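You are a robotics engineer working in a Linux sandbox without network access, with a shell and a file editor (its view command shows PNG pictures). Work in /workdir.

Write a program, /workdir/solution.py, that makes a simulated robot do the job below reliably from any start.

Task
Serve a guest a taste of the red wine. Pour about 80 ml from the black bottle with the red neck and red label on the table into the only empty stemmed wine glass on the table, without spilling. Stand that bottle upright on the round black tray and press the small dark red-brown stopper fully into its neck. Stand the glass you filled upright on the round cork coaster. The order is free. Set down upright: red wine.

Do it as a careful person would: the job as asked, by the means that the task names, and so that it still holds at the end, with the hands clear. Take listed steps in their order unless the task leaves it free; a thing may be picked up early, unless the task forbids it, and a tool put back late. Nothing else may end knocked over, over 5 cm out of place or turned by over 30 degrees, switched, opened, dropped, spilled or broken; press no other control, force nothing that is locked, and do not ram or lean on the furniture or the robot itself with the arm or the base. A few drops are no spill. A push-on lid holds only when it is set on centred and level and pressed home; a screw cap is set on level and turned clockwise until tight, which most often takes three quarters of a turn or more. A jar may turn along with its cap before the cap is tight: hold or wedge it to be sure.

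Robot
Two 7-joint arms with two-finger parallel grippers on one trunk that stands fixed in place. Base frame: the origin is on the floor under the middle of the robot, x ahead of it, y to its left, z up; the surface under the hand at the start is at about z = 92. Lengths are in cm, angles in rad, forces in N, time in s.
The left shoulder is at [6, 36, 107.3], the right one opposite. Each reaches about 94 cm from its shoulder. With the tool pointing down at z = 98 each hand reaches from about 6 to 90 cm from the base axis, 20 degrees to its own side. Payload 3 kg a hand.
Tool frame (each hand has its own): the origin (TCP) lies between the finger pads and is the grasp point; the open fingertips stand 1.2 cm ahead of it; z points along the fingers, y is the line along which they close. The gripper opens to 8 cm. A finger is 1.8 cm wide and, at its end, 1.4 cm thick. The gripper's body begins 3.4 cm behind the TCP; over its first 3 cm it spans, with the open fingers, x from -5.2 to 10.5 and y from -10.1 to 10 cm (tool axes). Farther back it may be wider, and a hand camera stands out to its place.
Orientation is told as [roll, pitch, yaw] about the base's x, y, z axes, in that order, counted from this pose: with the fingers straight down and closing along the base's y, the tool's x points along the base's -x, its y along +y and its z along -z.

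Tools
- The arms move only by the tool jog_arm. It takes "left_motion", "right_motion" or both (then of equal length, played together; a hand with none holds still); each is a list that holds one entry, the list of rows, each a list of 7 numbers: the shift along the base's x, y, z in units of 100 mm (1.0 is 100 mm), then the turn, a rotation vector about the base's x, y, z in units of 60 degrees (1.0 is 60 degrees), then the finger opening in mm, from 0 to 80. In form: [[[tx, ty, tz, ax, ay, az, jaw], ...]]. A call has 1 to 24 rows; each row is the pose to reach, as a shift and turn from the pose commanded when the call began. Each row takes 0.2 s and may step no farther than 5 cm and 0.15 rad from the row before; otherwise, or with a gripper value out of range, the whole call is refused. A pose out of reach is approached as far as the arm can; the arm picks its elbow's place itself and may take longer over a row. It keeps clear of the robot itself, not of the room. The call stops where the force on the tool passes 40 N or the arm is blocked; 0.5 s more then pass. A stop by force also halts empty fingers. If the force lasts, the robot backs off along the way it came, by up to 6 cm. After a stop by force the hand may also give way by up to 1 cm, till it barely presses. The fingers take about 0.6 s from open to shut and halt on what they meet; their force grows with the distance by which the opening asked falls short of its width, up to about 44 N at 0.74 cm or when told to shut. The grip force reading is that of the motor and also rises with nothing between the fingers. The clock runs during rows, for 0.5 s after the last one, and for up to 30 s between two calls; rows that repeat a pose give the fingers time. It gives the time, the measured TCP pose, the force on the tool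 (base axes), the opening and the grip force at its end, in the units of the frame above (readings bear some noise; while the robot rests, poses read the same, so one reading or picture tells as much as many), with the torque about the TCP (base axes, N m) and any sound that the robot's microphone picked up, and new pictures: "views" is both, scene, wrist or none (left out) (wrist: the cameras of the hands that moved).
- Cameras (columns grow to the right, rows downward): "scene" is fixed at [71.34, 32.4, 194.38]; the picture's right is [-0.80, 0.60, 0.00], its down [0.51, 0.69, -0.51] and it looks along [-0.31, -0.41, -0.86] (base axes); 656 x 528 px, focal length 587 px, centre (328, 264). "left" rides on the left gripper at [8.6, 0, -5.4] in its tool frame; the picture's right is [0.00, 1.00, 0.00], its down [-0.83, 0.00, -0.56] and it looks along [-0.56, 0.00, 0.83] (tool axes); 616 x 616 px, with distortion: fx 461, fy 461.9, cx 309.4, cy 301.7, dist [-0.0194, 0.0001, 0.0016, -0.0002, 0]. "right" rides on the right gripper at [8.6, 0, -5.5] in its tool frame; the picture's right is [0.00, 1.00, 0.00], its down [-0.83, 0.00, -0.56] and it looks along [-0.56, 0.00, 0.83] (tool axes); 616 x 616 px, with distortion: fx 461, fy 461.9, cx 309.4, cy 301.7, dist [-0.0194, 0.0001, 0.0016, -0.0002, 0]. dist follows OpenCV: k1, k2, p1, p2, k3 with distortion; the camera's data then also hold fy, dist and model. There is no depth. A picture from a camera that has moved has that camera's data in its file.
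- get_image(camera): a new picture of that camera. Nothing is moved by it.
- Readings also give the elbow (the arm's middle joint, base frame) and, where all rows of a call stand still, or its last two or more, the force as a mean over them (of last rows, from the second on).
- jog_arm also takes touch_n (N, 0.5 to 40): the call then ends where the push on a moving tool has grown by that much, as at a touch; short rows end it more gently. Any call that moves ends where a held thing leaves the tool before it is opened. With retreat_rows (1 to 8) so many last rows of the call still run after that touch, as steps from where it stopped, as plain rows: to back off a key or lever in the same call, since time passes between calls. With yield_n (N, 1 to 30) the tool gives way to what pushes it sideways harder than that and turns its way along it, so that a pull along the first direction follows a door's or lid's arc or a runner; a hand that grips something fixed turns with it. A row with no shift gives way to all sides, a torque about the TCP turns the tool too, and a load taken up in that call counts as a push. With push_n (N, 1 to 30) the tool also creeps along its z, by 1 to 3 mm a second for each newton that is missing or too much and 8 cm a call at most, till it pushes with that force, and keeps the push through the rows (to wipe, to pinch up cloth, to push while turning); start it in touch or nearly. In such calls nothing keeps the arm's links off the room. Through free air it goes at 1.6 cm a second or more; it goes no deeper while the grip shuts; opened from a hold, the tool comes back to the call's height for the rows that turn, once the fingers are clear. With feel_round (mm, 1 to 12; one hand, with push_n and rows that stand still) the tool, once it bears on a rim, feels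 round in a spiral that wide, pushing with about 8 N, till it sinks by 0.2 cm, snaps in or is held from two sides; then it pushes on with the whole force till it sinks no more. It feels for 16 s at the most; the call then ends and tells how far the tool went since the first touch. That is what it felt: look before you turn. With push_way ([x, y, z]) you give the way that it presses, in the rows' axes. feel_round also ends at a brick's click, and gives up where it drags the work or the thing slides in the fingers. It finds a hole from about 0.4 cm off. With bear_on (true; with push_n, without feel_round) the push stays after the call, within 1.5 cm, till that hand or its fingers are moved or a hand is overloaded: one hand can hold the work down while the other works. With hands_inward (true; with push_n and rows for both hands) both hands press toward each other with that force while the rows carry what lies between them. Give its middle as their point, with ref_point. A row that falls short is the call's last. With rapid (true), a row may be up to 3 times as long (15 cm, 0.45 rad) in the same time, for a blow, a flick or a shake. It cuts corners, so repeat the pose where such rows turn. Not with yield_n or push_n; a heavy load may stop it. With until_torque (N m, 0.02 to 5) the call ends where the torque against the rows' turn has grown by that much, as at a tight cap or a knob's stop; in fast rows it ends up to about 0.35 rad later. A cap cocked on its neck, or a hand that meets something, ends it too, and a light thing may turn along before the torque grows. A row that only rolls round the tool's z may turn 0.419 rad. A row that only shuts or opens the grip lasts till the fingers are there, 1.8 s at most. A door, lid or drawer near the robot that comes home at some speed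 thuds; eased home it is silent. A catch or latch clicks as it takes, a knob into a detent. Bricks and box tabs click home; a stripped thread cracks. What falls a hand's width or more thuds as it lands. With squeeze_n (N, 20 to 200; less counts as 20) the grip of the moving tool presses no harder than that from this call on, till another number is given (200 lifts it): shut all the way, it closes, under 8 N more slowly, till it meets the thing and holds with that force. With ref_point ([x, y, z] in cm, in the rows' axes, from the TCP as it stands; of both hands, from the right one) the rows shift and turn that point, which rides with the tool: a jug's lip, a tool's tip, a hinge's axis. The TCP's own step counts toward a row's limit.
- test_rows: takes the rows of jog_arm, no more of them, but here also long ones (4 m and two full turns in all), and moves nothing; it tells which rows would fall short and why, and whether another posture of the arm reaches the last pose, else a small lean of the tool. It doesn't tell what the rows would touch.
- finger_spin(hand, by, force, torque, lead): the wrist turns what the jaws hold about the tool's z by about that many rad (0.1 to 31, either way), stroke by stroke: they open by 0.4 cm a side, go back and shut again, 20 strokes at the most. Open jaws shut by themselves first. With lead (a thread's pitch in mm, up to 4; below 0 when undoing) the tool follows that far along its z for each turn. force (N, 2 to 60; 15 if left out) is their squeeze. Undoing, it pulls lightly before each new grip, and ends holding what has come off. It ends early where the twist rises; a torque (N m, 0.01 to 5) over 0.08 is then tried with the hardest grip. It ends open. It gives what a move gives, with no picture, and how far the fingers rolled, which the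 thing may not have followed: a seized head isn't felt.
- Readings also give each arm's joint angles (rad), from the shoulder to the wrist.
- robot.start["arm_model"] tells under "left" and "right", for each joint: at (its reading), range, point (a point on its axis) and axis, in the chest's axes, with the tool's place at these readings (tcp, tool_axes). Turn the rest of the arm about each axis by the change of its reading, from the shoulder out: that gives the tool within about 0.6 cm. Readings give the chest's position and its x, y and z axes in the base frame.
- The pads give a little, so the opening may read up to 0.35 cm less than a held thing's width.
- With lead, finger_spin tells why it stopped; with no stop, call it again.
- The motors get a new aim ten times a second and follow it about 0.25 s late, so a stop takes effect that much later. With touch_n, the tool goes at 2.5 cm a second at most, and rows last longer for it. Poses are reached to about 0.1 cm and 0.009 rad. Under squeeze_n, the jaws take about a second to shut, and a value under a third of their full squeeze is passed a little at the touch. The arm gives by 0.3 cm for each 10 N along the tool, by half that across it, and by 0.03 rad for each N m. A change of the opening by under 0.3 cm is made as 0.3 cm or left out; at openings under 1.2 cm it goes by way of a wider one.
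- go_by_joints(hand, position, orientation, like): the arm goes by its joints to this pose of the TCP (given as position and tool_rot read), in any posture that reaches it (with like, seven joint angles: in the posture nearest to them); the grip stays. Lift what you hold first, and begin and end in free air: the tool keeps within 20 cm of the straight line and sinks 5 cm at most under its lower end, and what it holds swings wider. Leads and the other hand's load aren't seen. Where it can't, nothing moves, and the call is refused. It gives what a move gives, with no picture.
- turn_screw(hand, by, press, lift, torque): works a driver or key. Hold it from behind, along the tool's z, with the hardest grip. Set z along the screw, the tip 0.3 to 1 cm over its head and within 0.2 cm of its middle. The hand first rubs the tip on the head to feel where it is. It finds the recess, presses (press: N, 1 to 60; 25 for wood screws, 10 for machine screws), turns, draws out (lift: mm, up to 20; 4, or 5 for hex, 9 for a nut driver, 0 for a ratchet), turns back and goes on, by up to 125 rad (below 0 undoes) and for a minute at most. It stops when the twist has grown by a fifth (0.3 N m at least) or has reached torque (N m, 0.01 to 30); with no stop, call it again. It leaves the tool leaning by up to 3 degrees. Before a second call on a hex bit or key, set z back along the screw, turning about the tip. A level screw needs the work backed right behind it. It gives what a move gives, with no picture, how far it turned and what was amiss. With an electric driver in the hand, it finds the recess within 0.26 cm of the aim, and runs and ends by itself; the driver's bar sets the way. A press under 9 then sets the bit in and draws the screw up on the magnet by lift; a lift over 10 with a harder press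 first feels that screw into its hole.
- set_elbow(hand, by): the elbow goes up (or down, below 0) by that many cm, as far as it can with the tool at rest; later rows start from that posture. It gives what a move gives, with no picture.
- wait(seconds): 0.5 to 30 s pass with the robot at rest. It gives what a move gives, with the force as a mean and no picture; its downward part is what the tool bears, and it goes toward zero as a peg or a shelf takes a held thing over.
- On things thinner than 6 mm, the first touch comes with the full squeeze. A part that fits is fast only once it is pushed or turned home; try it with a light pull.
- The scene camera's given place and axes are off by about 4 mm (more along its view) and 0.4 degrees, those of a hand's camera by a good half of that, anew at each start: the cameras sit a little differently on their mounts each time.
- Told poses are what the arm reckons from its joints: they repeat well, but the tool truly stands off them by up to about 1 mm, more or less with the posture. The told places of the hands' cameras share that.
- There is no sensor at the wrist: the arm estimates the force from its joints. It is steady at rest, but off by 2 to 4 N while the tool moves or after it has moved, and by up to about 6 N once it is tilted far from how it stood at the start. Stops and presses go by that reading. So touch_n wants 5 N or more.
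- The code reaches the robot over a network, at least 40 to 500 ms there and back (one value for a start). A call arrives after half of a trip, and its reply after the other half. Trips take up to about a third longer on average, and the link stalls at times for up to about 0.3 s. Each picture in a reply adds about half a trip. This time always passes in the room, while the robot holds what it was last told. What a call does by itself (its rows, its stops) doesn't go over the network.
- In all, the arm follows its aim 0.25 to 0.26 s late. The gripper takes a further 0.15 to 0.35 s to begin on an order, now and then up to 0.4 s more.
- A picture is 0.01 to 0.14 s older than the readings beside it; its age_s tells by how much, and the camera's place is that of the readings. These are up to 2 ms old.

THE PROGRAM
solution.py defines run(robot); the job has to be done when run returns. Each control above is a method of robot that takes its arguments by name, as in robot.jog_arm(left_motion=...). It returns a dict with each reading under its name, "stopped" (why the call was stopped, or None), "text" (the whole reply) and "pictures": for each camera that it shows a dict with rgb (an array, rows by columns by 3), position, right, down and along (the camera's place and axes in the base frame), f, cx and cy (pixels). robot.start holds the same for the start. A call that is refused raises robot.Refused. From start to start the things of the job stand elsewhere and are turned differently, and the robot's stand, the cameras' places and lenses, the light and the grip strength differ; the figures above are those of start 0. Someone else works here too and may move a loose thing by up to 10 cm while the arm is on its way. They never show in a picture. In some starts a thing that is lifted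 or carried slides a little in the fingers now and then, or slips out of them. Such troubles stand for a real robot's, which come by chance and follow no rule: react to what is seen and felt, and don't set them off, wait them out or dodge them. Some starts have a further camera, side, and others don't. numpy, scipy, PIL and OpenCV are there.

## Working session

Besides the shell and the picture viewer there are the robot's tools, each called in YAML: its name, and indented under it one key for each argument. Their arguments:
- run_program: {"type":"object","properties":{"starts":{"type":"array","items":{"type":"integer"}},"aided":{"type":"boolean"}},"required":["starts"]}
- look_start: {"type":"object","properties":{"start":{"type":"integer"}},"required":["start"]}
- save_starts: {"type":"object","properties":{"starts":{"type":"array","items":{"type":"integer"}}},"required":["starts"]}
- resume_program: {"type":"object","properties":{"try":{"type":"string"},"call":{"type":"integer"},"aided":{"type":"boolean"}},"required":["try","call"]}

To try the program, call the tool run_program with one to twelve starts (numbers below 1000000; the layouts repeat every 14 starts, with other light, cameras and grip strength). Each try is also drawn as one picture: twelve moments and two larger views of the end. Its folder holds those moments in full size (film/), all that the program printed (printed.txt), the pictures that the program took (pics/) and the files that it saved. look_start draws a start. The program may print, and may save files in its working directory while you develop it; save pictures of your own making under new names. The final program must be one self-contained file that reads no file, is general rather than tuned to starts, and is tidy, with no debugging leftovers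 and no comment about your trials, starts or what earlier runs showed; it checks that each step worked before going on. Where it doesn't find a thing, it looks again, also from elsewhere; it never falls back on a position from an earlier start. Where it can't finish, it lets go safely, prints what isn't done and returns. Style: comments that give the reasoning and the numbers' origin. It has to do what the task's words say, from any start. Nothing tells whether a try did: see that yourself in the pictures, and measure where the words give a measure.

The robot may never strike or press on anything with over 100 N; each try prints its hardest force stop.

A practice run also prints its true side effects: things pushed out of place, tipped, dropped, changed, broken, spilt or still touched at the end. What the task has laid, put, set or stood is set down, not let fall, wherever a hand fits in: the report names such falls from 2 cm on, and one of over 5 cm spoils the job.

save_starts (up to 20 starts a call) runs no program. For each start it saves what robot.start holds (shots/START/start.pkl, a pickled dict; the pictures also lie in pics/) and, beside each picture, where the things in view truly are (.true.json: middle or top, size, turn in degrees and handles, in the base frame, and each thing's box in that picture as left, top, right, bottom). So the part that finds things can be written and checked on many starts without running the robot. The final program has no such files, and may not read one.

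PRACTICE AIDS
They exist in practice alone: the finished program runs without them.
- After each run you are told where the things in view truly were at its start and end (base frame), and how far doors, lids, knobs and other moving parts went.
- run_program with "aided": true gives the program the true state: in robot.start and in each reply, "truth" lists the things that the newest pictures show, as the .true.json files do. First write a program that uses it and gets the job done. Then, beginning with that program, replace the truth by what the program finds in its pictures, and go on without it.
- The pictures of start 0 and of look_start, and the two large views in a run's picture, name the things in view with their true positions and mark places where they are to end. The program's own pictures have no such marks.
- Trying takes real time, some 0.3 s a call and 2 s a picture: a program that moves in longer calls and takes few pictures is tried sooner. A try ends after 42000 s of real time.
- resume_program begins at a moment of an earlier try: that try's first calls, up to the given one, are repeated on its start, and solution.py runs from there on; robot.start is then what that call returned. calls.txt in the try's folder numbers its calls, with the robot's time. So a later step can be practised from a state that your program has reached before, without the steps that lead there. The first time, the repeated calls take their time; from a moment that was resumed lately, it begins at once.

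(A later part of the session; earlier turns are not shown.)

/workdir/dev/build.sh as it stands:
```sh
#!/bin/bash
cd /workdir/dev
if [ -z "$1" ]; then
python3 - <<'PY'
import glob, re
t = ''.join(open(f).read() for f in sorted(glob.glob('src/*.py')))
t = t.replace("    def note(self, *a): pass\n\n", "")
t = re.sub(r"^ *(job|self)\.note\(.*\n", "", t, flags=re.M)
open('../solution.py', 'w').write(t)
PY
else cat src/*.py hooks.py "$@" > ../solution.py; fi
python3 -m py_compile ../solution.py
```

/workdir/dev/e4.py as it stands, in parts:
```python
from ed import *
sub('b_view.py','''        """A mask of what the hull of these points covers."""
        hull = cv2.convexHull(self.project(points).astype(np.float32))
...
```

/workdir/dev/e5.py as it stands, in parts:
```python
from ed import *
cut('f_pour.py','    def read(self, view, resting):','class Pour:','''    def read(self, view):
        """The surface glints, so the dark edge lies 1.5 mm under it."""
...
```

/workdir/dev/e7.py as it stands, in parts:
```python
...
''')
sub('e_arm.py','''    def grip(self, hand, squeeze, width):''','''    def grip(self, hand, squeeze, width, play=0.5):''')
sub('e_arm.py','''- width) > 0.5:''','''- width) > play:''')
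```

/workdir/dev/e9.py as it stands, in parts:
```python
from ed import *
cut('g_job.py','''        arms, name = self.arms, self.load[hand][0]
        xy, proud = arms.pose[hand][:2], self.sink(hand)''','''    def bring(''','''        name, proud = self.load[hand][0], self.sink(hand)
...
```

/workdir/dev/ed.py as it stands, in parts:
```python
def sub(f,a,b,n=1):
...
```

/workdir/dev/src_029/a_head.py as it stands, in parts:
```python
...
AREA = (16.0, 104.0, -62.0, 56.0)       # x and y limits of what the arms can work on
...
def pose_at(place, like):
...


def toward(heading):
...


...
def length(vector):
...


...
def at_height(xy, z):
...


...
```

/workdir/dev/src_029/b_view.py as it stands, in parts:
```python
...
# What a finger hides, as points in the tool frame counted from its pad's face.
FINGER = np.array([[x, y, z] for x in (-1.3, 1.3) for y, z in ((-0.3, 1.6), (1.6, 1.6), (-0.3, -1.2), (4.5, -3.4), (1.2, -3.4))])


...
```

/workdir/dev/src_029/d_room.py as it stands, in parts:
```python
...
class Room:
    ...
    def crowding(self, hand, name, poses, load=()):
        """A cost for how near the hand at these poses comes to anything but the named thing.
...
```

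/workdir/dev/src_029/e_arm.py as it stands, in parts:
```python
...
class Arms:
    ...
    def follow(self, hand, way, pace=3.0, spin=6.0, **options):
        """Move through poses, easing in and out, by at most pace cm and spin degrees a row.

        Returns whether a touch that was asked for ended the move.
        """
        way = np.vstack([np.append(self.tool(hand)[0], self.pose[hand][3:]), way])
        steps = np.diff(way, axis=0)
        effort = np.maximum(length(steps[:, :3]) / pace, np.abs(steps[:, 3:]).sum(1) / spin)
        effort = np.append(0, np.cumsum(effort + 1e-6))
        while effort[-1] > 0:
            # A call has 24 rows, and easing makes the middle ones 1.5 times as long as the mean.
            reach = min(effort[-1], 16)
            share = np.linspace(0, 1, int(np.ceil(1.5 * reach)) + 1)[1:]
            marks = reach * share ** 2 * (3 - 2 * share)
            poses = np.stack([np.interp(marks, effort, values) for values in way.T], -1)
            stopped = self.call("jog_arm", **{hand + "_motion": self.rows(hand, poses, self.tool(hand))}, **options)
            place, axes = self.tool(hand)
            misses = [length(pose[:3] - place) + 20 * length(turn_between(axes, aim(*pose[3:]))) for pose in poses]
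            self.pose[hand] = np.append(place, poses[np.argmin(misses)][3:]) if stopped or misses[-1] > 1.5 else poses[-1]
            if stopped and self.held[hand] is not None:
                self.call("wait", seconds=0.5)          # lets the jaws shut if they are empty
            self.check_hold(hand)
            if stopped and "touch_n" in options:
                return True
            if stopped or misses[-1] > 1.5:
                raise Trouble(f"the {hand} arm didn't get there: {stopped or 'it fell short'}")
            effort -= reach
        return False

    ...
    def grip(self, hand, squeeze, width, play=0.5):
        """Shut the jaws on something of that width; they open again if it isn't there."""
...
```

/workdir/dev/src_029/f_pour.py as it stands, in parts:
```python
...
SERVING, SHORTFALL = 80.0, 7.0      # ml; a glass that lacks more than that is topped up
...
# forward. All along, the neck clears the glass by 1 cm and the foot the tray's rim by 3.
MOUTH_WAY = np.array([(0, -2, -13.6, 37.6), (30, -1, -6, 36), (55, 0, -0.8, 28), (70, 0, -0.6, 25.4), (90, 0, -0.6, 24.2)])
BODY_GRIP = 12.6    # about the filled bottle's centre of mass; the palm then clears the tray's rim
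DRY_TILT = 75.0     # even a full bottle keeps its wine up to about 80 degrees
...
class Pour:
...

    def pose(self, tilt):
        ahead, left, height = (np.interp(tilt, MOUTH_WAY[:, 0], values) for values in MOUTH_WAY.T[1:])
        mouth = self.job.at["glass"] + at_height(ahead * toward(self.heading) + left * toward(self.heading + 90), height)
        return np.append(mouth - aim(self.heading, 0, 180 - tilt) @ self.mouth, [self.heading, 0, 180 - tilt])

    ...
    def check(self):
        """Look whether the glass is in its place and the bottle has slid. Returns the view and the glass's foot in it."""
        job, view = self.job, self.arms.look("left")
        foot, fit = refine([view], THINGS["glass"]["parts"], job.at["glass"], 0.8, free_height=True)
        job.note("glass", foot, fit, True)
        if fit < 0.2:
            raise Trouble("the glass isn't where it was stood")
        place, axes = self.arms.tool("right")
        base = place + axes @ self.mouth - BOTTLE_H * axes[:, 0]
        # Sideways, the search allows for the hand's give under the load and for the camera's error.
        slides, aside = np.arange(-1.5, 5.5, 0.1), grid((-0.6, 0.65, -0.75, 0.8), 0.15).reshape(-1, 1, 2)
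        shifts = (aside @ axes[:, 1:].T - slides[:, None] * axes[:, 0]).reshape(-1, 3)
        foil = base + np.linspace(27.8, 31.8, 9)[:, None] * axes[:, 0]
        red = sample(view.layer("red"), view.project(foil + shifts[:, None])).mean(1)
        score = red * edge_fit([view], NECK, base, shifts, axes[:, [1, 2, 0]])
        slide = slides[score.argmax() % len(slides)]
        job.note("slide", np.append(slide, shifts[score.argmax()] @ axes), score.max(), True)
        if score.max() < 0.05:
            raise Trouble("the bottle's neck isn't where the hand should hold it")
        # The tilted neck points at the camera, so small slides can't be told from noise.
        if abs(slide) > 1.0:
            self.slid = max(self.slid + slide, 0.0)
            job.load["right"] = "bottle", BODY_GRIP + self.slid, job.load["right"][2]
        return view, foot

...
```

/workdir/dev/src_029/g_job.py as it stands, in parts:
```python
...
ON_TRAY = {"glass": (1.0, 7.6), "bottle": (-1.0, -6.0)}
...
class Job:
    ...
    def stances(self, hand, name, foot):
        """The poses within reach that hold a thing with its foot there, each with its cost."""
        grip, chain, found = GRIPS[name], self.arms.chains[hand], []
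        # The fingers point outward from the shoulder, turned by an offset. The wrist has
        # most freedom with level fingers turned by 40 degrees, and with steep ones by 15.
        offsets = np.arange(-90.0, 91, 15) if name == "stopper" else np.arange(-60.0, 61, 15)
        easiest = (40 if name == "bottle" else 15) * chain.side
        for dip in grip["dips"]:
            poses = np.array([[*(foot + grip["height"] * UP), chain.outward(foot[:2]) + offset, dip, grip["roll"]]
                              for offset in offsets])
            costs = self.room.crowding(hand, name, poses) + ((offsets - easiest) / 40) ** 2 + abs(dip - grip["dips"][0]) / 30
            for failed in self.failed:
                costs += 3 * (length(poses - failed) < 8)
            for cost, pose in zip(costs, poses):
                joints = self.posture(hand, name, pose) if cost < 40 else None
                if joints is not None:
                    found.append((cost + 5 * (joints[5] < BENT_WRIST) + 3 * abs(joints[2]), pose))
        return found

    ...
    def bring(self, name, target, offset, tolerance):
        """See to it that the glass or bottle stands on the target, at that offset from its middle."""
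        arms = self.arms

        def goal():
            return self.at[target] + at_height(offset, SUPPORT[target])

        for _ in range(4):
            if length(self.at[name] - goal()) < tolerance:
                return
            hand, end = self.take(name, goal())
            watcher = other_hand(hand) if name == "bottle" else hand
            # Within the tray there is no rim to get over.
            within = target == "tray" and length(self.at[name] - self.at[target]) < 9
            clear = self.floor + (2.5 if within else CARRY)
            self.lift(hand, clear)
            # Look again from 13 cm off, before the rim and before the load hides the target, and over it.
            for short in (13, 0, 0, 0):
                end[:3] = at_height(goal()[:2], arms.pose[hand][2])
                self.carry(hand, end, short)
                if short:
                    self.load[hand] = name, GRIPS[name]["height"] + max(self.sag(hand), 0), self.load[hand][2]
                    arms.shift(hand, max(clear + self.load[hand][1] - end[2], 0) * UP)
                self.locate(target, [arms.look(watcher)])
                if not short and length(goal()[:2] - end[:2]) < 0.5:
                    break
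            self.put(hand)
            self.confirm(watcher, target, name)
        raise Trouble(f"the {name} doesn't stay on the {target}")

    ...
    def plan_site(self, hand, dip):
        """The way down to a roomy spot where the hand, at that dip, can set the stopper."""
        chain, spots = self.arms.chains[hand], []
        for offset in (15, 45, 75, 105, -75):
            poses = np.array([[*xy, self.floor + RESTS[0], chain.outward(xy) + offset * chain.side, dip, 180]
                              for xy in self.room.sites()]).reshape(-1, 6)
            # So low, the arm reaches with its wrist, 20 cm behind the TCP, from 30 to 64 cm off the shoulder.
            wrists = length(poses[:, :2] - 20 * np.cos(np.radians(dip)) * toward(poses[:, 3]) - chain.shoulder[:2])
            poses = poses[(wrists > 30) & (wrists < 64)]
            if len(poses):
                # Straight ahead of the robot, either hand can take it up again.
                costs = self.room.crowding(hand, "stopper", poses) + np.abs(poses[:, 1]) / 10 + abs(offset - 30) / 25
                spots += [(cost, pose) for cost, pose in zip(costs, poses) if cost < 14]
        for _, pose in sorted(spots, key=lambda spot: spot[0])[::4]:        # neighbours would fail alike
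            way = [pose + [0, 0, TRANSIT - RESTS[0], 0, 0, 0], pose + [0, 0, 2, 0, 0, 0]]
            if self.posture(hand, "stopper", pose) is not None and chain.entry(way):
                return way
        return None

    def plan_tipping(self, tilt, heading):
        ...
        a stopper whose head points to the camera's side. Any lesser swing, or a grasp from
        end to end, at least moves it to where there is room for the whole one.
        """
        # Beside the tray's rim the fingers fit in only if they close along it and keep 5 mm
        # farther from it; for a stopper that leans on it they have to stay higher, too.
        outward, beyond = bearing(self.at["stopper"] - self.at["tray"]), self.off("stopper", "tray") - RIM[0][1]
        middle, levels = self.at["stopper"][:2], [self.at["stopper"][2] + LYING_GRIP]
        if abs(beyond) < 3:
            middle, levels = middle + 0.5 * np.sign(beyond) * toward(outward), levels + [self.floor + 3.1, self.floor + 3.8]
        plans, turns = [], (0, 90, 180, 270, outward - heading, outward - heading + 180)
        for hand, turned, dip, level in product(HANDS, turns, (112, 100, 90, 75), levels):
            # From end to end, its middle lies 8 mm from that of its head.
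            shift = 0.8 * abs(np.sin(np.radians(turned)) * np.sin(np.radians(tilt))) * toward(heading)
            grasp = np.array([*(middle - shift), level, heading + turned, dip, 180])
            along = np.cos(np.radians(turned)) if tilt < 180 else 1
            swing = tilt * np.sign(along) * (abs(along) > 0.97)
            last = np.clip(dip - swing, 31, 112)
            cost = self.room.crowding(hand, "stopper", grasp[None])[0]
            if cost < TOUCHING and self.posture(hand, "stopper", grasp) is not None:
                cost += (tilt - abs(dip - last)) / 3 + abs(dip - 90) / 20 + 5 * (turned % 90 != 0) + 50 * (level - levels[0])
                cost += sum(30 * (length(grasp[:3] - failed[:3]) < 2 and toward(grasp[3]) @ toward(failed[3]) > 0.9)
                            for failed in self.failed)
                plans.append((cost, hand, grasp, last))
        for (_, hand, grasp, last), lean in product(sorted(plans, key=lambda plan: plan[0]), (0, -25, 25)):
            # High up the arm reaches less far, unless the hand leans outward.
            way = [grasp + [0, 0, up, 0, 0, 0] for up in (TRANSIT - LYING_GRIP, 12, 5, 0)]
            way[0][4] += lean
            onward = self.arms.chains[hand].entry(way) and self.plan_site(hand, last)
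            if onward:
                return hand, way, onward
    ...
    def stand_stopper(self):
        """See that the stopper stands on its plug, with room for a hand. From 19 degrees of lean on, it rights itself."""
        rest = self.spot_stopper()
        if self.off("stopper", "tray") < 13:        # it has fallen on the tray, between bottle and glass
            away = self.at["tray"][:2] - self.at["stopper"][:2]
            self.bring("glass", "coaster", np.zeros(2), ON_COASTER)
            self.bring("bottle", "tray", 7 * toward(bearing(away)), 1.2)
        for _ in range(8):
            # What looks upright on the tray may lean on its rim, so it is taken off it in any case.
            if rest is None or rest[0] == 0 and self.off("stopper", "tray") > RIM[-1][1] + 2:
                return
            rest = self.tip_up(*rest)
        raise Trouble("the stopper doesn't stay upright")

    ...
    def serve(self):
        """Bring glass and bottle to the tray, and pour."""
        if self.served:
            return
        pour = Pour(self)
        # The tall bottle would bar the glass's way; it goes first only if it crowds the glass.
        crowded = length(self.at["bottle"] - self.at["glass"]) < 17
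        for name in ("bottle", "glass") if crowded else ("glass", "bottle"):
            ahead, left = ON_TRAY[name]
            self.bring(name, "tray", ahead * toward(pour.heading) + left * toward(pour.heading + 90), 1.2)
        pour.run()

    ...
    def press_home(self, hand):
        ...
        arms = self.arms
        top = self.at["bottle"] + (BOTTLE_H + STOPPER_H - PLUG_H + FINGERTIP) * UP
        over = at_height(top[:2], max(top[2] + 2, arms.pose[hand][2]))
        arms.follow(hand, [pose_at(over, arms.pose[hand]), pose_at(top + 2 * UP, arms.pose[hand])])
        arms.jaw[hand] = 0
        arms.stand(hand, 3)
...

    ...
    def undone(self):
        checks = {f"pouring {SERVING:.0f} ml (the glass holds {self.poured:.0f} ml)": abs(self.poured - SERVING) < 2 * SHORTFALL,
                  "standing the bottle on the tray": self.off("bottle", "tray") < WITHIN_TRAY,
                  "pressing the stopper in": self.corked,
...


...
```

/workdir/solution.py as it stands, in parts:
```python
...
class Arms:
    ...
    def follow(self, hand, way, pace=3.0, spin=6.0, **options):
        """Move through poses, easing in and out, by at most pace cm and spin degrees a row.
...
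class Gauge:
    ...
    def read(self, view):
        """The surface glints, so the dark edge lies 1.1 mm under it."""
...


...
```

```bash
cd /workdir/dev; python3 - <<'E'
from ed import *
sub('g_job.py','''            # So low, the arm reaches with its wrist, 20 cm behind the TCP, from 30 to 64 cm off the shoulder.
            wrists = length(poses[:, :2] - 20 * np.cos(np.radians(dip)) * toward(poses[:, 3]) - chain.shoulder[:2])
            poses = poses[(wrists > 30) & (wrists < 64)]
''','''            # So low, the arm reaches with its wrist, 20 cm behind the TCP, from 30 to 64 cm off the
            # shoulder. Behind the table's edge the wrist would come too near the parked arm's elbow.
            wrists = poses[:, :2] - 20 * np.cos(np.radians(dip)) * toward(poses[:, 3])
            reach = length(wrists - chain.shoulder[:2])
            poses = poses[(reach > 30) & (reach < 64) & (wrists[:, 0] > AREA[0])]
''')
sub('b_view.py','''FINGER = np.array([[x, y, z] for x in (-1.3, 1.3) for y, z in ((-0.3, 1.6), (1.6, 1.6), (-0.3, -1.2), (4.5, -3.4), (1.2, -3.4))])''',
'''FINGER = np.array([[x, y, z] for x in (-1.3, 1.3)
                   for y, z in ((-0.3, 1.6), (1.6, 1.6), (-0.3, -1.2), (4.5, -3.4), (1.2, -3.4))])''')
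sub('e_arm.py','''            self.pose[hand] = np.append(place, poses[np.argmin(misses)][3:]) if stopped or misses[-1] > 1.5 else poses[-1]
''','''            short = stopped or misses[-1] > 1.5
            self.pose[hand] = pose_at(place, poses[np.argmin(misses)]) if short else poses[-1]
''')
sub('e_arm.py','''            if stopped or misses[-1] > 1.5:
''','''            if short:
''')
sub('f_pour.py','''MOUTH_WAY = np.array([(0, -2, -13.6, 37.6), (30, -1, -6, 36), (55, 0, -0.8, 28), (70, 0, -0.6, 25.4), (90, 0, -0.6, 24.2)])''',
'''MOUTH_WAY = np.array([(0, -2, -13.6, 37.6), (30, -1, -6, 36), (55, 0, -0.8, 28),
                      (70, 0, -0.6, 25.4), (90, 0, -0.6, 24.2)])''')
sub('f_pour.py','''        mouth = self.job.at["glass"] + at_height(ahead * toward(self.heading) + left * toward(self.heading + 90), height)
''','''        mouth = self.job.at["glass"] + at_height(self.offset(ahead, left), height)
''')
sub('f_pour.py','''    def pose(self, tilt):
''','''    def offset(self, ahead, left):
        """A step on the table, given as the pouring hand sees it."""
        return ahead * toward(self.heading) + left * toward(self.heading + 90)

    def pose(self, tilt):
''')
sub('g_job.py','''            ahead, left = ON_TRAY[name]
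            self.bring(name, "tray", ahead * toward(pour.heading) + left * toward(pour.heading + 90), 1.2)
''','''            self.bring(name, "tray", pour.offset(*ON_TRAY[name]), 1.2)
''')
sub('f_pour.py','''"""Look whether the glass is in its place and the bottle has slid. Returns the view and the glass's foot in it."""''',
'''"""Look whether the glass is in its place and the bottle has slid. Returns the view and the glass's foot."""''')
sub('g_job.py','''            costs = self.room.crowding(hand, name, poses) + ((offsets - easiest) / 40) ** 2 + abs(dip - grip["dips"][0]) / 30
''','''            costs = self.room.crowding(hand, name, poses) + ((offsets - easiest) / 40) ** 2
            costs += abs(dip - grip["dips"][0]) / 30
''')
sub('g_job.py','''            middle, levels = middle + 0.5 * np.sign(beyond) * toward(outward), levels + [self.floor + 3.1, self.floor + 3.8]
''','''            middle = middle + 0.5 * np.sign(beyond) * toward(outward)
            levels += [self.floor + 3.1, self.floor + 3.8]
''')
sub('g_job.py','''                cost += (tilt - abs(dip - last)) / 3 + abs(dip - 90) / 20 + 5 * (turned % 90 != 0) + 50 * (level - levels[0])
''','''                cost += (tilt - abs(dip - last)) / 3 + abs(dip - 90) / 20
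                cost += 5 * (turned % 90 != 0) + 50 * (level - levels[0])
''')
sub('g_job.py','''"""See that the stopper stands on its plug, with room for a hand. From 19 degrees of lean on, it rights itself."""''',
'''"""See that the stopper stands on its plug, with room for a hand. Up to 19 degrees of lean, it rights itself."""''')
sub('g_job.py','''        over = at_height(top[:2], max(top[2] + 2, arms.pose[hand][2]))
''','''        over = at_height(top[:2], max(top[2] + 2, arms.pose[hand][2]))
''')
sub('g_job.py','''        checks = {f"pouring {SERVING:.0f} ml (the glass holds {self.poured:.0f} ml)": abs(self.poured - SERVING) < 2 * SHORTFALL,
''','''        about_right = abs(self.poured - SERVING) < 2 * SHORTFALL
        checks = {f"pouring {SERVING:.0f} ml (the glass holds {self.poured:.0f} ml)": about_right,
''')
E
./build.sh; awk 'length>120{print FILENAME": "FNR": "length": "$0}' src/*.py; timeout 550 python3 t67.py
```

```text
src/g_job.py: 567: 121:             if not arms.follow(hand, [pose_at(at_height(xy, lip + height + 1.3), arms.pose[hand])], pace=1.0, touch_n=6):
42 g0 | l31 28,-6 o15 0.1s | l90 30,-4 o45 0.1s | l112 28,20 o45 0.1s | r31 28,20 o-15 0.1s | r90 30,-4 o-45 0.1s | r112 34,-16 o-45 0.1s
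42 g1 | l31 28,-6 o15 0.1s | l90 30,-4 o45 0.1s | l112 28,20 o45 0.1s | r31 28,20 o-15 0.1s | r90 30,-4 o-45 0.1s | r112 30,-8 o75 0.6s
43 g0 | l31 34,-2 o45 0.1s | l90 30,0 o45 0.1s | l112 28,-4 o45 0.1s | r31 34,-2 o-45 0.1s | r90 30,0 o-15 0.1s | r112 28,-8 o-45 0.1s
43 g1 | l31 34,-2 o45 0.1s | l90 30,0 o45 0.1s | l112 28,-4 o45 0.1s | r31 34,-2 o-45 0.1s | r90 30,0 o-15 0.1s | r112 28,-8 o-45 0.1s
44 g0 | l31 34,4 o45 0.1s | l90 30,4 o45 0.1s | l112 30,4 o15 0.1s | r31 30,4 o-15 0.1s | r90 30,4 o-15 0.1s | r112 44,-8 o-45 0.1s
44 g1 | l31 38,42 o75 0.1s | l90 28,8 o45 0.1s | l112 28,8 o15 0.1s | r31 28,26 o-15 0.1s | r90 NONE 0.4s | r112 44,-8 o-45 0.1s
45 g0 | l31 34,0 o45 0.1s | l90 32,0 o45 0.1s | l112 30,-4 o45 0.1s | r31 36,0 o-15 0.1s | r90 32,0 o-15 0.1s | r112 28,-6 o-15 0.1s
45 g1 | l31 34,0 o45 0.1s | l90 32,0 o45 0.1s | l112 30,-4 o45 0.1s | r31 36,0 o-15 0.1s | r90 32,0 o-15 0.1s | r112 28,-6 o-15 0.1s
46 g0 | l31 34,0 o45 0.1s | l90 28,-6 o15 0.1s | l112 28,-6 o15 0.1s | r31 36,0 o-15 0.1s | r90 30,-2 o-45 0.1s | r112 28,-6 o-45 0.1s
46 g1 | l31 34,0 o45 0.1s | l90 28,-6 o15 0.1s | l112 30,-6 o15 0.1s | r31 36,0 o-15 0.1s | r90 30,-2 o-45 0.1s | r112 28,-6 o-45 0.1s
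47 g0 | l31 38,-4 o45 0.1s | l90 28,-8 o15 0.1s | l112 30,-8 o45 0.3s | r31 40,-4 o-15 0.1s | r90 36,-6 o-15 0.1s | r112 28,-8 o-15 0.1s
47 g1 | l31 38,-14 o75 0.2s | l90 38,28 o15 0.6s | l112 30,30 o15 0.7s | r31 42,-12 o-45 0.1s | r90 38,-10 o-45 0.1s | r112 36,-10 o-45 0.1s
48 g0 | l31 38,-10 o45 0.1s | l90 38,-8 o45 0.1s | l112 30,26 o15 0.5s | r31 38,-8 o-45 0.1s | r90 38,-10 o-15 0.1s | r112 34,-14 o-45 0.1s
48 g1 | l31 38,34 o75 0.2s | l90 36,22 o15 0.3s | l112 30,26 o15 0.3s | r31 34,32 o-45 0.3s | r90 36,-14 o-45 0.1s | r112 34,-14 o-45 0.1s
49 g0 | l31 36,0 o15 0.1s | l90 36,0 o15 0.1s | l112 34,-2 o15 0.1s | r31 36,0 o-15 0.1s | r90 36,0 o-15 0.1s | r112 32,-4 o-15 0.1s
49 g1 | l31 36,0 o15 0.1s | l90 36,0 o15 0.1s | l112 34,-2 o15 0.1s | r31 36,0 o-15 0.1s | r90 36,0 o-15 0.1s | r112 32,-4 o-15 0.1s
50 g0 | l31 30,-4 o15 0.1s | l90 30,-4 o45 0.1s | l112 28,-10 o45 0.1s | r31 28,20 o-15 0.3s | r90 32,-2 o-45 0.1s | r112 28,-14 o-45 0.1s
50 g1 | l31 30,-4 o15 0.1s | l90 30,-4 o45 0.1s | l112 28,-10 o45 0.1s | r31 28,20 o-15 0.3s | r90 32,-2 o-45 0.1s | r112 32,-18 o-15 0.4s
51 g0 | l31 42,0 o45 0.1s | l90 40,-2 o45 0.1s | l112 38,-4 o45 0.1s | r31 42,0 o-15 0.1s | r90 42,0 o-15 0.1s | r112 38,-4 o-45 0.1s
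51 g1 | l31 38,-8 o105 0.1s | l90 40,46 o45 0.8s | l112 32,34 o15 0.2s | r31 40,-12 o-45 0.1s | r90 44,0 o-45 0.1s | r112 40,-4 o-45 0.1s
52 g0 | l31 34,-2 o45 0.1s | l90 32,0 o15 0.1s | l112 32,0 o15 0.1s | r31 34,-2 o-45 0.1s | r90 32,0 o-15 0.1s | r112 38,-16 o-15 0.1s
52 g1 | l31 38,36 o75 0.2s | l90 40,-10 o45 0.1s | l112 30,30 o15 0.5s | r31 28,20 o-15 0.1s | r90 42,-14 o-45 0.3s | r112 38,-16 o-15 0.1s
53 g0 | l31 36,0 o45 0.1s | l90 32,0 o15 0.1s | l112 32,-2 o45 0.1s | r31 36,0 o-45 0.1s | r90 32,0 o-15 0.1s | r112 32,-6 o-45 0.1s
53 g1 | l31 36,0 o45 0.1s | l90 32,0 o15 0.1s | l112 32,-2 o45 0.1s | r31 36,0 o-45 0.1s | r90 32,0 o-15 0.1s | r112 32,-6 o-45 0.1s
```

```bash
cd /workdir/dev; python3 - <<'E'
from ed import *
sub('g_job.py','''            if not arms.follow(hand, [pose_at(at_height(xy, lip + height + 1.3), arms.pose[hand])], pace=1.0, touch_n=6):
                arms.follow(hand, [pose_at(at_height(xy, lip + depth + 0.5), arms.pose[hand])], pace=0.4, touch_n=6)
''','''            near, on = (pose_at(at_height(xy, lip + up), arms.pose[hand]) for up in (height + 1.3, depth + 0.5))
            if not arms.follow(hand, [near], pace=1.0, touch_n=6):
                arms.follow(hand, [on], pace=0.4, touch_n=6)
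''')
E
./build.sh; awk 'length>120{print FILENAME": "FNR": "length": "$0}' ../solution.py; python3 - <<'E'
import ast,re,collections
src=open('/workdir/solution.py').read(); t=ast.parse(src)
loads=collections.Counter(); 
for n in ast.walk(t):
    if isinstance(n,ast.Name) and isinstance(n.ctx,ast.Load): loads[n.id]+=1
    if isinstance(n,ast.Attribute) and isinstance(n.ctx,ast.Load): loads[n.attr]+=1
for n in ast.walk(t):
    if isinstance(n,(ast.FunctionDef,ast.ClassDef)) and not loads[n.name] and not n.name.startswith('__'): print('unused def',n.name)
    if isinstance(n,ast.Attribute) and isinstance(n.ctx,ast.Store) and not loads[n.attr]: print('unused attr',n.attr)
for n in t.body:
    if isinstance(n,ast.Assign):
        for x in ast.walk(n):
            if isinstance(x,ast.Name) and isinstance(x.ctx,ast.Store) and not loads[x.id]: print('unused const',x.id)
import builtins
top={x.id for n in t.body if isinstance(n,ast.Assign) for x in ast.walk(n) if isinstance(x,ast.Name)}|{n.name for n in t.body if isinstance(n,(ast.FunctionDef,ast.ClassDef))}|{a.asname or a.name for n in t.body if isinstance(n,(ast.Import,ast.ImportFrom)) for a in n.names}|set(dir(builtins))
def fns(b):
    for n in b:
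        if isinstance(n,ast.FunctionDef): yield n
        elif isinstance(n,ast.ClassDef): yield from fns(n.body)
for f in fns(t.body):
    st={x.id for x in ast.walk(f) if isinstance(x,ast.Name) and isinstance(x.ctx,ast.Store)}|{x.arg for x in ast.walk(f) if isinstance(x,ast.arg)}|{x.name for x in ast.walk(f) if isinstance(x,(ast.FunctionDef,ast.ExceptHandler)) and x is not f}
    ld={x.id for x in ast.walk(f) if isinstance(x,ast.Name) and isinstance(x.ctx,ast.Load)}
    if st-ld-{'_','self'}: print(f.name,'unused',st-ld-{'_','self'})
    if ld-st-top: print(f.name,'UNDEFINED',ld-st-top)
print(len(src.splitlines()), re.findall(r'(?i).*(?:trial|\btry\b(?!:)|\bruns?\b|start \d|debug|note\().*',src))
E
cat t36.py
```

```text
swing unused {None}
go unused {None}
1711 ['#          that run along the ring. They tell the thing from its neighbours.', '    run = np.append(0, np.cumsum(length(np.diff(pixels[corners], axis=0))))', '    even = np.linspace(0, run[-1], 100, endpoint=False)', '    points = np.stack([np.interp(even, run, values) for values in points[corners].T], -1)', '# over the rim before any wine can run, and stays a little short because the stream arcs', '        while self.tilt < 98:               # steeper, it would glug and splash; by then it has run dry', '    def run(self):', '        pour.run()', '        """Try a step till it is done; each round goes on from what is done already. Returns whether it is."""', 'def run(robot):']
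from lib import *
import sys,re
def foot_of(run):
    L=open(f'../runs/{run}/log.txt').read(); L=L[:L.index(' flow ')]
    m=list(re.finditer(r'v(\d+) glass \[([^\]]*)\]',L))[-1]
    return int(m.group(1)),np.array(m.group(2).split(),float)
def rect(run,n):
    v=V(run,n); t=foot_of(run)[1]
    across = at_height(toward(bearing(t - v.eye) + 90), 0.0)
    H=np.arange(14.5,8.5,-0.0125); X=np.arange(-5,5,0.0125*1.4)
    P=t+H[:,None,None]*UP+X[None,:,None]*across
    im=sample(v.rgb,v.project(P)).copy()
    im=(255*(im/255.)**0.6).astype(np.uint8)
    for h in np.arange(9,14.1,.5):
        r=int((14.5-h)/0.0125); im[r,:20]=(0,255,0); im[r,-20:]=(0,255,0); cv2.putText(im,str(h),(22,r+4),0,.4,(0,255,0))
    cv2.putText(im,f'{run} {n} eye {v.eye[2]-t[2]:.2f}',(100,15),0,.5,(0,255,255))
    return im
if __name__=='__main__':
    mont([rect(*a) for a in (('019_start0',30),('019_start0',71),('019_start0',72),('019_start11',30),('019_start11',72),('019_start11',73))],3)
```

run_program:
  starts: [54,55,56,57,58,59,60,61,62,63,64,65]

```text
start 54: the program ran to its end; ended at 527 s after 353 calls; force stops 0; side effects: none; picture: runs/030_start54/film.png
truly, at the start (base frame, cm): red wine bottle middle [55.4, -7.1, 108.6], turned 81.0 degrees; white wine glass middle [74.4, 17.9, 102.6], turned 101.0 degrees; round tray middle [51.1, 14.4, 93.2], turned -87.0 degrees; coaster middle [28.1, -17.6, 92.3], turned -154.0 degrees
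truly, at the end (base frame, cm): red wine bottle middle [51.1, 14.4, 109.0], turned 93.0 degrees; white wine glass middle [28.2, -17.5, 103.2], turned 76.0 degrees; round tray middle [51.1, 14.4, 93.2], turned -87.0 degrees; coaster middle [28.1, -17.6, 92.3], turned -154.0 degrees
Trouble: the bottle slid 3.8 cm through the fingers.
Trouble: the bottle slid 2.9 cm through the fingers.
Trouble: the bottle slid 2.8 cm through the fingers.
Trouble: the left hand lost its hold.
Served 78 ml.

start 55: the program ran to its end; ended at 634 s after 378 calls; force stops 0; side effects: none; picture: runs/030_start55/film.png
truly, at the start (base frame, cm): red wine bottle middle [79.5, -30.0, 108.6], turned -169.0 degrees; white wine glass middle [70.7, -13.5, 102.6], turned 153.0 degrees; round tray middle [53.3, 8.0, 93.2], turned -90.0 degrees; coaster middle [33.5, -30.2, 92.3], turned -45.0 degrees; red wine stopper middle [32.0, 12.0, 93.7], turned -90.0 degrees
truly, at the end (base frame, cm): red wine bottle middle [53.5, 7.9, 109.0], turned -123.0 degrees; white wine glass middle [33.4, -29.8, 103.2], turned 143.0 degrees; round tray middle [53.2, 8.0, 93.2], turned -90.0 degrees; coaster middle [33.5, -30.2, 92.3], turned -45.0 degrees
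Trouble: the left hand lost its hold.
Trouble: the left hand lost its hold.
Trouble: the left hand lost its hold.
Trouble: the left hand lost its hold.
Served 85 ml.

start 56: the program ran to its end; ended at 394 s after 298 calls; force stops 0; side effects: none; picture: runs/030_start56/film.png
truly, at the start (base frame, cm): red wine bottle middle [71.6, -8.0, 108.6], turned -160.0 degrees; white wine glass middle [73.3, 3.6, 102.6], turned -91.0 degrees; round tray middle [50.3, 2.2, 93.2], turned -88.0 degrees; coaster middle [27.5, -27.7, 92.3], turned 16.0 degrees
truly, at the end (base frame, cm): red wine bottle middle [50.1, 2.4, 109.0], turned -143.0 degrees; white wine glass middle [27.3, -27.8, 103.2], turned -90.0 degrees; round tray middle [50.3, 2.2, 93.2], turned -88.0 degrees; coaster middle [27.5, -27.7, 92.3], turned 16.0 degrees
Served 80 ml.

start 57: the program ran to its end; ended at 363 s after 277 calls; force stops 0; side effects: none; picture: runs/030_start57/film.png
truly, at the start (base frame, cm): red wine bottle middle [69.3, -14.4, 108.6], turned 117.0 degrees; white wine glass middle [75.7, 21.6, 102.6], turned 25.0 degrees; round tray middle [53.3, 8.0, 93.2], turned -90.0 degrees; coaster middle [32.8, -33.7, 92.3], turned 65.0 degrees
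truly, at the end (base frame, cm): red wine bottle middle [53.0, 8.3, 109.0], turned 142.0 degrees; white wine glass middle [32.9, -33.9, 103.2], turned -3.0 degrees; round tray middle [53.2, 8.0, 93.2], turned -90.0 degrees; coaster middle [32.8, -33.7, 92.3], turned 65.0 degrees
Served 76 ml.

start 58: the program ran to its end; ended at 371 s after 292 calls; force stops 0; side effects: none; picture: runs/030_start58/film.png
truly, at the start (base frame, cm): red wine bottle middle [72.9, -25.3, 108.6], turned 119.0 degrees; white wine glass middle [75.1, 23.5, 102.6], turned -114.0 degrees; round tray middle [53.2, 13.0, 93.2], turned -90.0 degrees; coaster middle [31.5, -9.4, 92.3], turned 16.0 degrees
truly, at the end (base frame, cm): red wine bottle middle [52.8, 13.5, 109.0], turned 173.0 degrees; white wine glass middle [31.8, -9.4, 103.2], turned -132.0 degrees; round tray middle [53.2, 13.0, 93.2], turned -90.0 degrees; coaster middle [31.5, -9.4, 92.3], turned 16.0 degrees; red wine stopper middle [52.8, 13.5, 125.6], turned -68.0 degrees
Served 78 ml.

start 59: the program ran to its end; ended at 377 s after 279 calls; force stops 0; side effects: none; picture: runs/030_start59/film.png
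truly, at the start (base frame, cm): red wine bottle middle [79.3, -27.3, 108.6], turned 174.0 degrees; white wine glass middle [75.5, 8.1, 102.6], turned -151.0 degrees; round tray middle [53.2, 13.0, 93.2], turned -90.0 degrees; coaster middle [32.0, -29.7, 92.3], turned -23.0 degrees
truly, at the end (base frame, cm): red wine bottle middle [53.4, 13.2, 109.0], turned -117.0 degrees; white wine glass middle [32.2, -29.9, 103.2], turned -152.0 degrees; round tray middle [53.2, 13.0, 93.2], turned -90.0 degrees; coaster middle [32.0, -29.7, 92.3], turned -23.0 degrees
Served 76 ml.

start 60: the program ran to its end; ended at 572 s after 319 calls; force stops 0; side effects: none; picture: runs/030_start60/film.png
truly, at the start (base frame, cm): red wine bottle middle [75.7, -30.0, 108.6], turned 93.0 degrees; white wine glass middle [66.1, -11.9, 102.6], turned -97.0 degrees; round tray middle [52.1, 13.6, 93.2], turned -7.0 degrees; coaster middle [32.8, -25.3, 92.3], turned 139.0 degrees
truly, at the end (base frame, cm): red wine bottle middle [52.4, 13.5, 109.0], turned 166.0 degrees; white wine glass middle [32.7, -25.6, 103.2], turned -85.0 degrees; round tray middle [52.1, 13.6, 93.2], turned -7.0 degrees; coaster middle [32.8, -25.3, 92.3], turned 139.0 degrees
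Served 76 ml.

start 61: the program ran to its end; ended at 631 s after 316 calls; force stops 0; side effects: none; picture: runs/030_start61/film.png
truly, at the start (base frame, cm): red wine bottle middle [86.4, -24.0, 108.6], turned 18.0 degrees; white wine glass middle [76.3, 19.1, 102.6], turned -9.0 degrees; round tray middle [53.3, 13.0, 93.2], turned -90.0 degrees; coaster middle [29.8, 5.0, 92.3], turned -130.0 degrees
truly, at the end (base frame, cm): red wine bottle middle [53.3, 12.8, 109.0], turned 53.0 degrees; white wine glass middle [29.7, 4.9, 103.2], turned 2.0 degrees; round tray middle [53.2, 13.0, 93.2], turned -90.0 degrees; coaster middle [29.8, 5.0, 92.3], turned -130.0 degrees; red wine stopper middle [53.3, 12.8, 125.6], turned 56.0 degrees
Trouble: the left hand lost its hold.
Trouble: the stopper slid 1.3 cm through the fingers.
Trouble: the left hand lost its hold.
Served 76 ml.

start 62: the program ran to its end; ended at 405 s after 308 calls; force stops 0; side effects: none; picture: runs/030_start62/film.png
truly, at the start (base frame, cm): red wine bottle middle [66.5, -16.3, 108.6], turned -115.0 degrees; white wine glass middle [74.1, 15.4, 102.6], turned 90.0 degrees; round tray middle [53.3, 8.0, 93.2], turned -90.0 degrees; coaster middle [25.7, -5.0, 92.3], turned -57.0 degrees
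truly, at the end (base frame, cm): red wine bottle middle [53.4, 7.8, 109.0], turned -92.0 degrees; white wine glass middle [25.8, -4.9, 103.2], turned 75.0 degrees; round tray middle [53.2, 8.0, 93.2], turned -90.0 degrees; coaster middle [25.7, -5.0, 92.3], turned -57.0 degrees; red wine stopper middle [53.4, 7.8, 125.6], turned -80.0 degrees
Trouble: the bottle slid 3.1 cm through the fingers.
Served 80 ml.

start 63: the program ran to its end; ended at 562 s after 329 calls; force stops 0; side effects: none; picture: runs/030_start63/film.png
truly, at the start (base frame, cm): red wine bottle middle [86.1, -34.3, 108.6], turned -3.0 degrees; white wine glass middle [63.9, -18.6, 102.6], turned -98.0 degrees; round tray middle [61.6, 7.7, 93.2], turned -92.0 degrees; coaster middle [37.1, -27.6, 92.3], turned -89.0 degrees
truly, at the end (base frame, cm): red wine bottle middle [61.4, 7.8, 109.0], turned 34.0 degrees; white wine glass middle [37.0, -27.8, 103.2], turned -42.0 degrees; round tray middle [61.6, 7.7, 93.2], turned -92.0 degrees; coaster middle [37.1, -27.6, 92.3], turned -89.0 degrees
Trouble: the left hand lost its hold.
Trouble: the left hand lost its hold.
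Trouble: the left hand lost its hold.
Served 74 ml.

start 64: the program ran to its end; ended at 403 s after 257 calls; force stops 0; side effects: none; picture: runs/030_start64/film.png
truly, at the start (base frame, cm): red wine bottle middle [72.4, -19.7, 108.6], turned 147.0 degrees; white wine glass middle [74.0, 0.4, 102.6], turned -90.0 degrees; round tray middle [52.7, 1.9, 93.2], turned -177.0 degrees; coaster middle [26.9, -30.2, 92.3], turned 35.0 degrees; red wine stopper middle [32.0, 12.0, 93.7], turned -90.0 degrees
truly, at the end (base frame, cm): red wine bottle middle [52.9, 2.0, 109.0], turned 173.0 degrees; white wine glass middle [27.0, -30.2, 103.2], turned -74.0 degrees; round tray middle [52.7, 1.9, 93.2], turned -177.0 degrees; coaster middle [26.9, -30.2, 92.3], turned 35.0 degrees
Served 83 ml.

start 65: the program ran to its end; ended at 482 s after 241 calls; force stops 0; side effects: none; picture: runs/030_start65/film.png
truly, at the start (base frame, cm): red wine bottle middle [85.0, -11.7, 108.6], turned 113.0 degrees; white wine glass middle [77.7, 14.5, 102.6], turned -5.0 degrees; round tray middle [55.3, 20.0, 93.2], turned 94.0 degrees; coaster middle [30.2, 4.6, 92.3], turned -132.0 degrees; red wine stopper middle [32.0, 22.0, 93.7], turned -90.0 degrees
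truly, at the end (base frame, cm): red wine bottle middle [55.1, 20.1, 109.0], turned 146.0 degrees; white wine glass middle [30.3, 4.4, 103.2], turned 19.0 degrees; round tray middle [55.3, 20.0, 93.2], turned 94.0 degrees; coaster middle [30.2, 4.6, 92.3], turned -132.0 degrees; red wine stopper middle [55.1, 20.1, 125.6], turned -67.0 degrees
Served 94 ml.
```

```bash
cd /workdir/runs; cmp 030_start65/solution.py ../solution.py && echo same; cat 030_start65/printed.txt; grep -n "" 030_start65/calls.txt | sed -n 60,150p | cut -d: -f2 | paste - - - -; ls 030_start65/pics | tr '\n' ' ' | cut -c1-3000; cat 030_start65/pics/$(ls 030_start65/pics | grep left.json | sed -n 20p)
```

```text
same
Served 94 ml.
60 139.9 s wait	61 140.4 s get_image	62 144.9 s jog_arm	63 146.4 s wait
64 148.6 s jog_arm	65 150.3 s jog_arm	66 152.5 s jog_arm	67 153.1 s get_image
68 154.3 s get_image	69 160.1 s go_by_joints	70 163.2 s jog_arm	71 163.8 s get_image
72 165.3 s get_image	73 167.1 s jog_arm	74 170.5 s jog_arm	75 173.1 s jog_arm
76 176.1 s go_by_joints	77 179.2 s jog_arm	78 181.7 s jog_arm	79 183.2 s wait
80 183.6 s get_image	81 190.2 s jog_arm	82 194.0 s jog_arm	83 195.5 s wait
84 196.1 s get_image	85 198.3 s jog_arm	86 199.8 s wait	87 200.3 s get_image
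88 204.1 s jog_arm	89 204.6 s get_image	90 206.0 s jog_arm	91 206.5 s get_image
92 208.1 s jog_arm	93 208.7 s get_image	94 210.1 s jog_arm	95 210.7 s get_image
96 212.2 s jog_arm	97 212.7 s get_image	98 214.2 s jog_arm	99 214.7 s get_image
100 216.2 s jog_arm	101 216.7 s get_image	102 218.2 s jog_arm	103 218.7 s get_image
104 220.1 s jog_arm	105 220.6 s get_image	106 222.1 s jog_arm	107 222.6 s get_image
108 224.1 s jog_arm	109 224.6 s get_image	110 226.0 s jog_arm	111 226.6 s get_image
112 228.1 s jog_arm	113 228.5 s get_image	114 230.0 s jog_arm	115 230.6 s get_image
116 232.1 s jog_arm	117 232.6 s get_image	118 234.1 s jog_arm	119 234.6 s get_image
120 236.0 s jog_arm	121 236.4 s get_image	122 237.9 s jog_arm	123 238.4 s get_image
124 239.8 s jog_arm	125 240.3 s get_image	126 241.7 s jog_arm	127 242.2 s get_image
128 243.7 s jog_arm	129 244.2 s get_image	130 246.1 s jog_arm	131 249.1 s wait
132 250.6 s wait	133 251.2 s get_image	134 257.3 s jog_arm	135 259.4 s jog_arm
136 261.0 s wait	137 261.4 s get_image	138 266.4 s jog_arm	139 267.9 s wait
140 269.8 s jog_arm	141 271.7 s jog_arm	142 275.1 s jog_arm	143 278.2 s jog_arm
144 280.6 s go_by_joints	145 282.2 s wait	146 282.8 s get_image	147 288.5 s go_by_joints
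148 291.3 s go_by_joints	149 292.8 s wait	150 293.3 s get_image	
000_left.json 000_left.png 000_right.json 000_right.png 000_scene.json 000_scene.png 000_side.json 000_side.png 003_left.json 003_left.png 006_right.json 006_right.png 008_right.json 008_right.png 012_left.json 012_left.png 014_left.json 014_left.png 018_left.json 018_left.png 022_left.json 022_left.png 025_left.json 025_left.png 031_left.json 031_left.png 034_left.json 034_left.png 037_left.json 037_left.png 041_left.json 041_left.png 050_left.json 050_left.png 051_left.json 051_left.png 056_right.json 056_right.png 060_right.json 060_right.png 063_right.json 063_right.png 068_right.json 068_right.png 071_right.json 071_right.png 074_left.json 074_left.png 078_left.json 078_left.png 085_left.json 085_left.png 086_left.json 086_left.png 091_left.json 091_left.png 092_right.json 092_right.png 102_left.json 102_left.png 107_left.json 107_left.png 110_left.json 110_left.png 112_left.json 112_left.png 115_left.json 115_left.png 117_left.json 117_left.png 119_left.json 119_left.png 121_left.json 121_left.png 123_left.json 123_left.png 126_left.json 126_left.png 128_left.json 128_left.png 130_left.json 130_left.png 132_left.json 132_left.png 134_left.json 134_left.png 136_left.json 136_left.png 139_left.json 139_left.png 141_left.json 141_left.png 143_left.json 143_left.png 145_left.json 145_left.png 147_left.json 147_left.png 149_left.json 149_left.png 151_left.json 151_left.png 154_left.json 154_left.png 156_left.json 156_left.png 160_left.json 160_left.png 165_left.json 165_left.png 175_left.json 175_left.png 180_left.json 180_left.png 183_left.json 183_left.png 187_left.json 187_left.png 190_left.json 190_left.png 195_left.json 195_left.png 199_left.json 199_left.png 205_left.json 205_left.png 217_left.json 217_left.png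 221_left.json 221_left.png 224_left.json 224_left.png 228_left.json 228_left.png 230_left.json 230_left.png 234_left.json 234_left.png 237_left.json 237_left.png 245_left.json 245_left.png 248_left.json 248_left.png 251_right.json 251_right.png 254_right.json 254_right.png 258_right.json 258_right.png 262_right.json 262_right.png 263_right.json 263_right.png 266_left.json 266_left.png 269_left.json 269_left.png 276_left.json 276_left.png 280_left.json 280_left.png 
{"position": [39.17, 48.69, 105.42], "right": [0.7959, 0.6055, 0.0018], "down": [-0.0259, 0.0312, 0.9992], "along": [0.6049, -0.7953, 0.0406], "f": 461.0, "cx": 309.4, "cy": 301.7, "fy": 461.9, "dist": [-0.0194, 0.0001, 0.0016, -0.0002, 0], "model": "radial", "age_s": 0.042}
```

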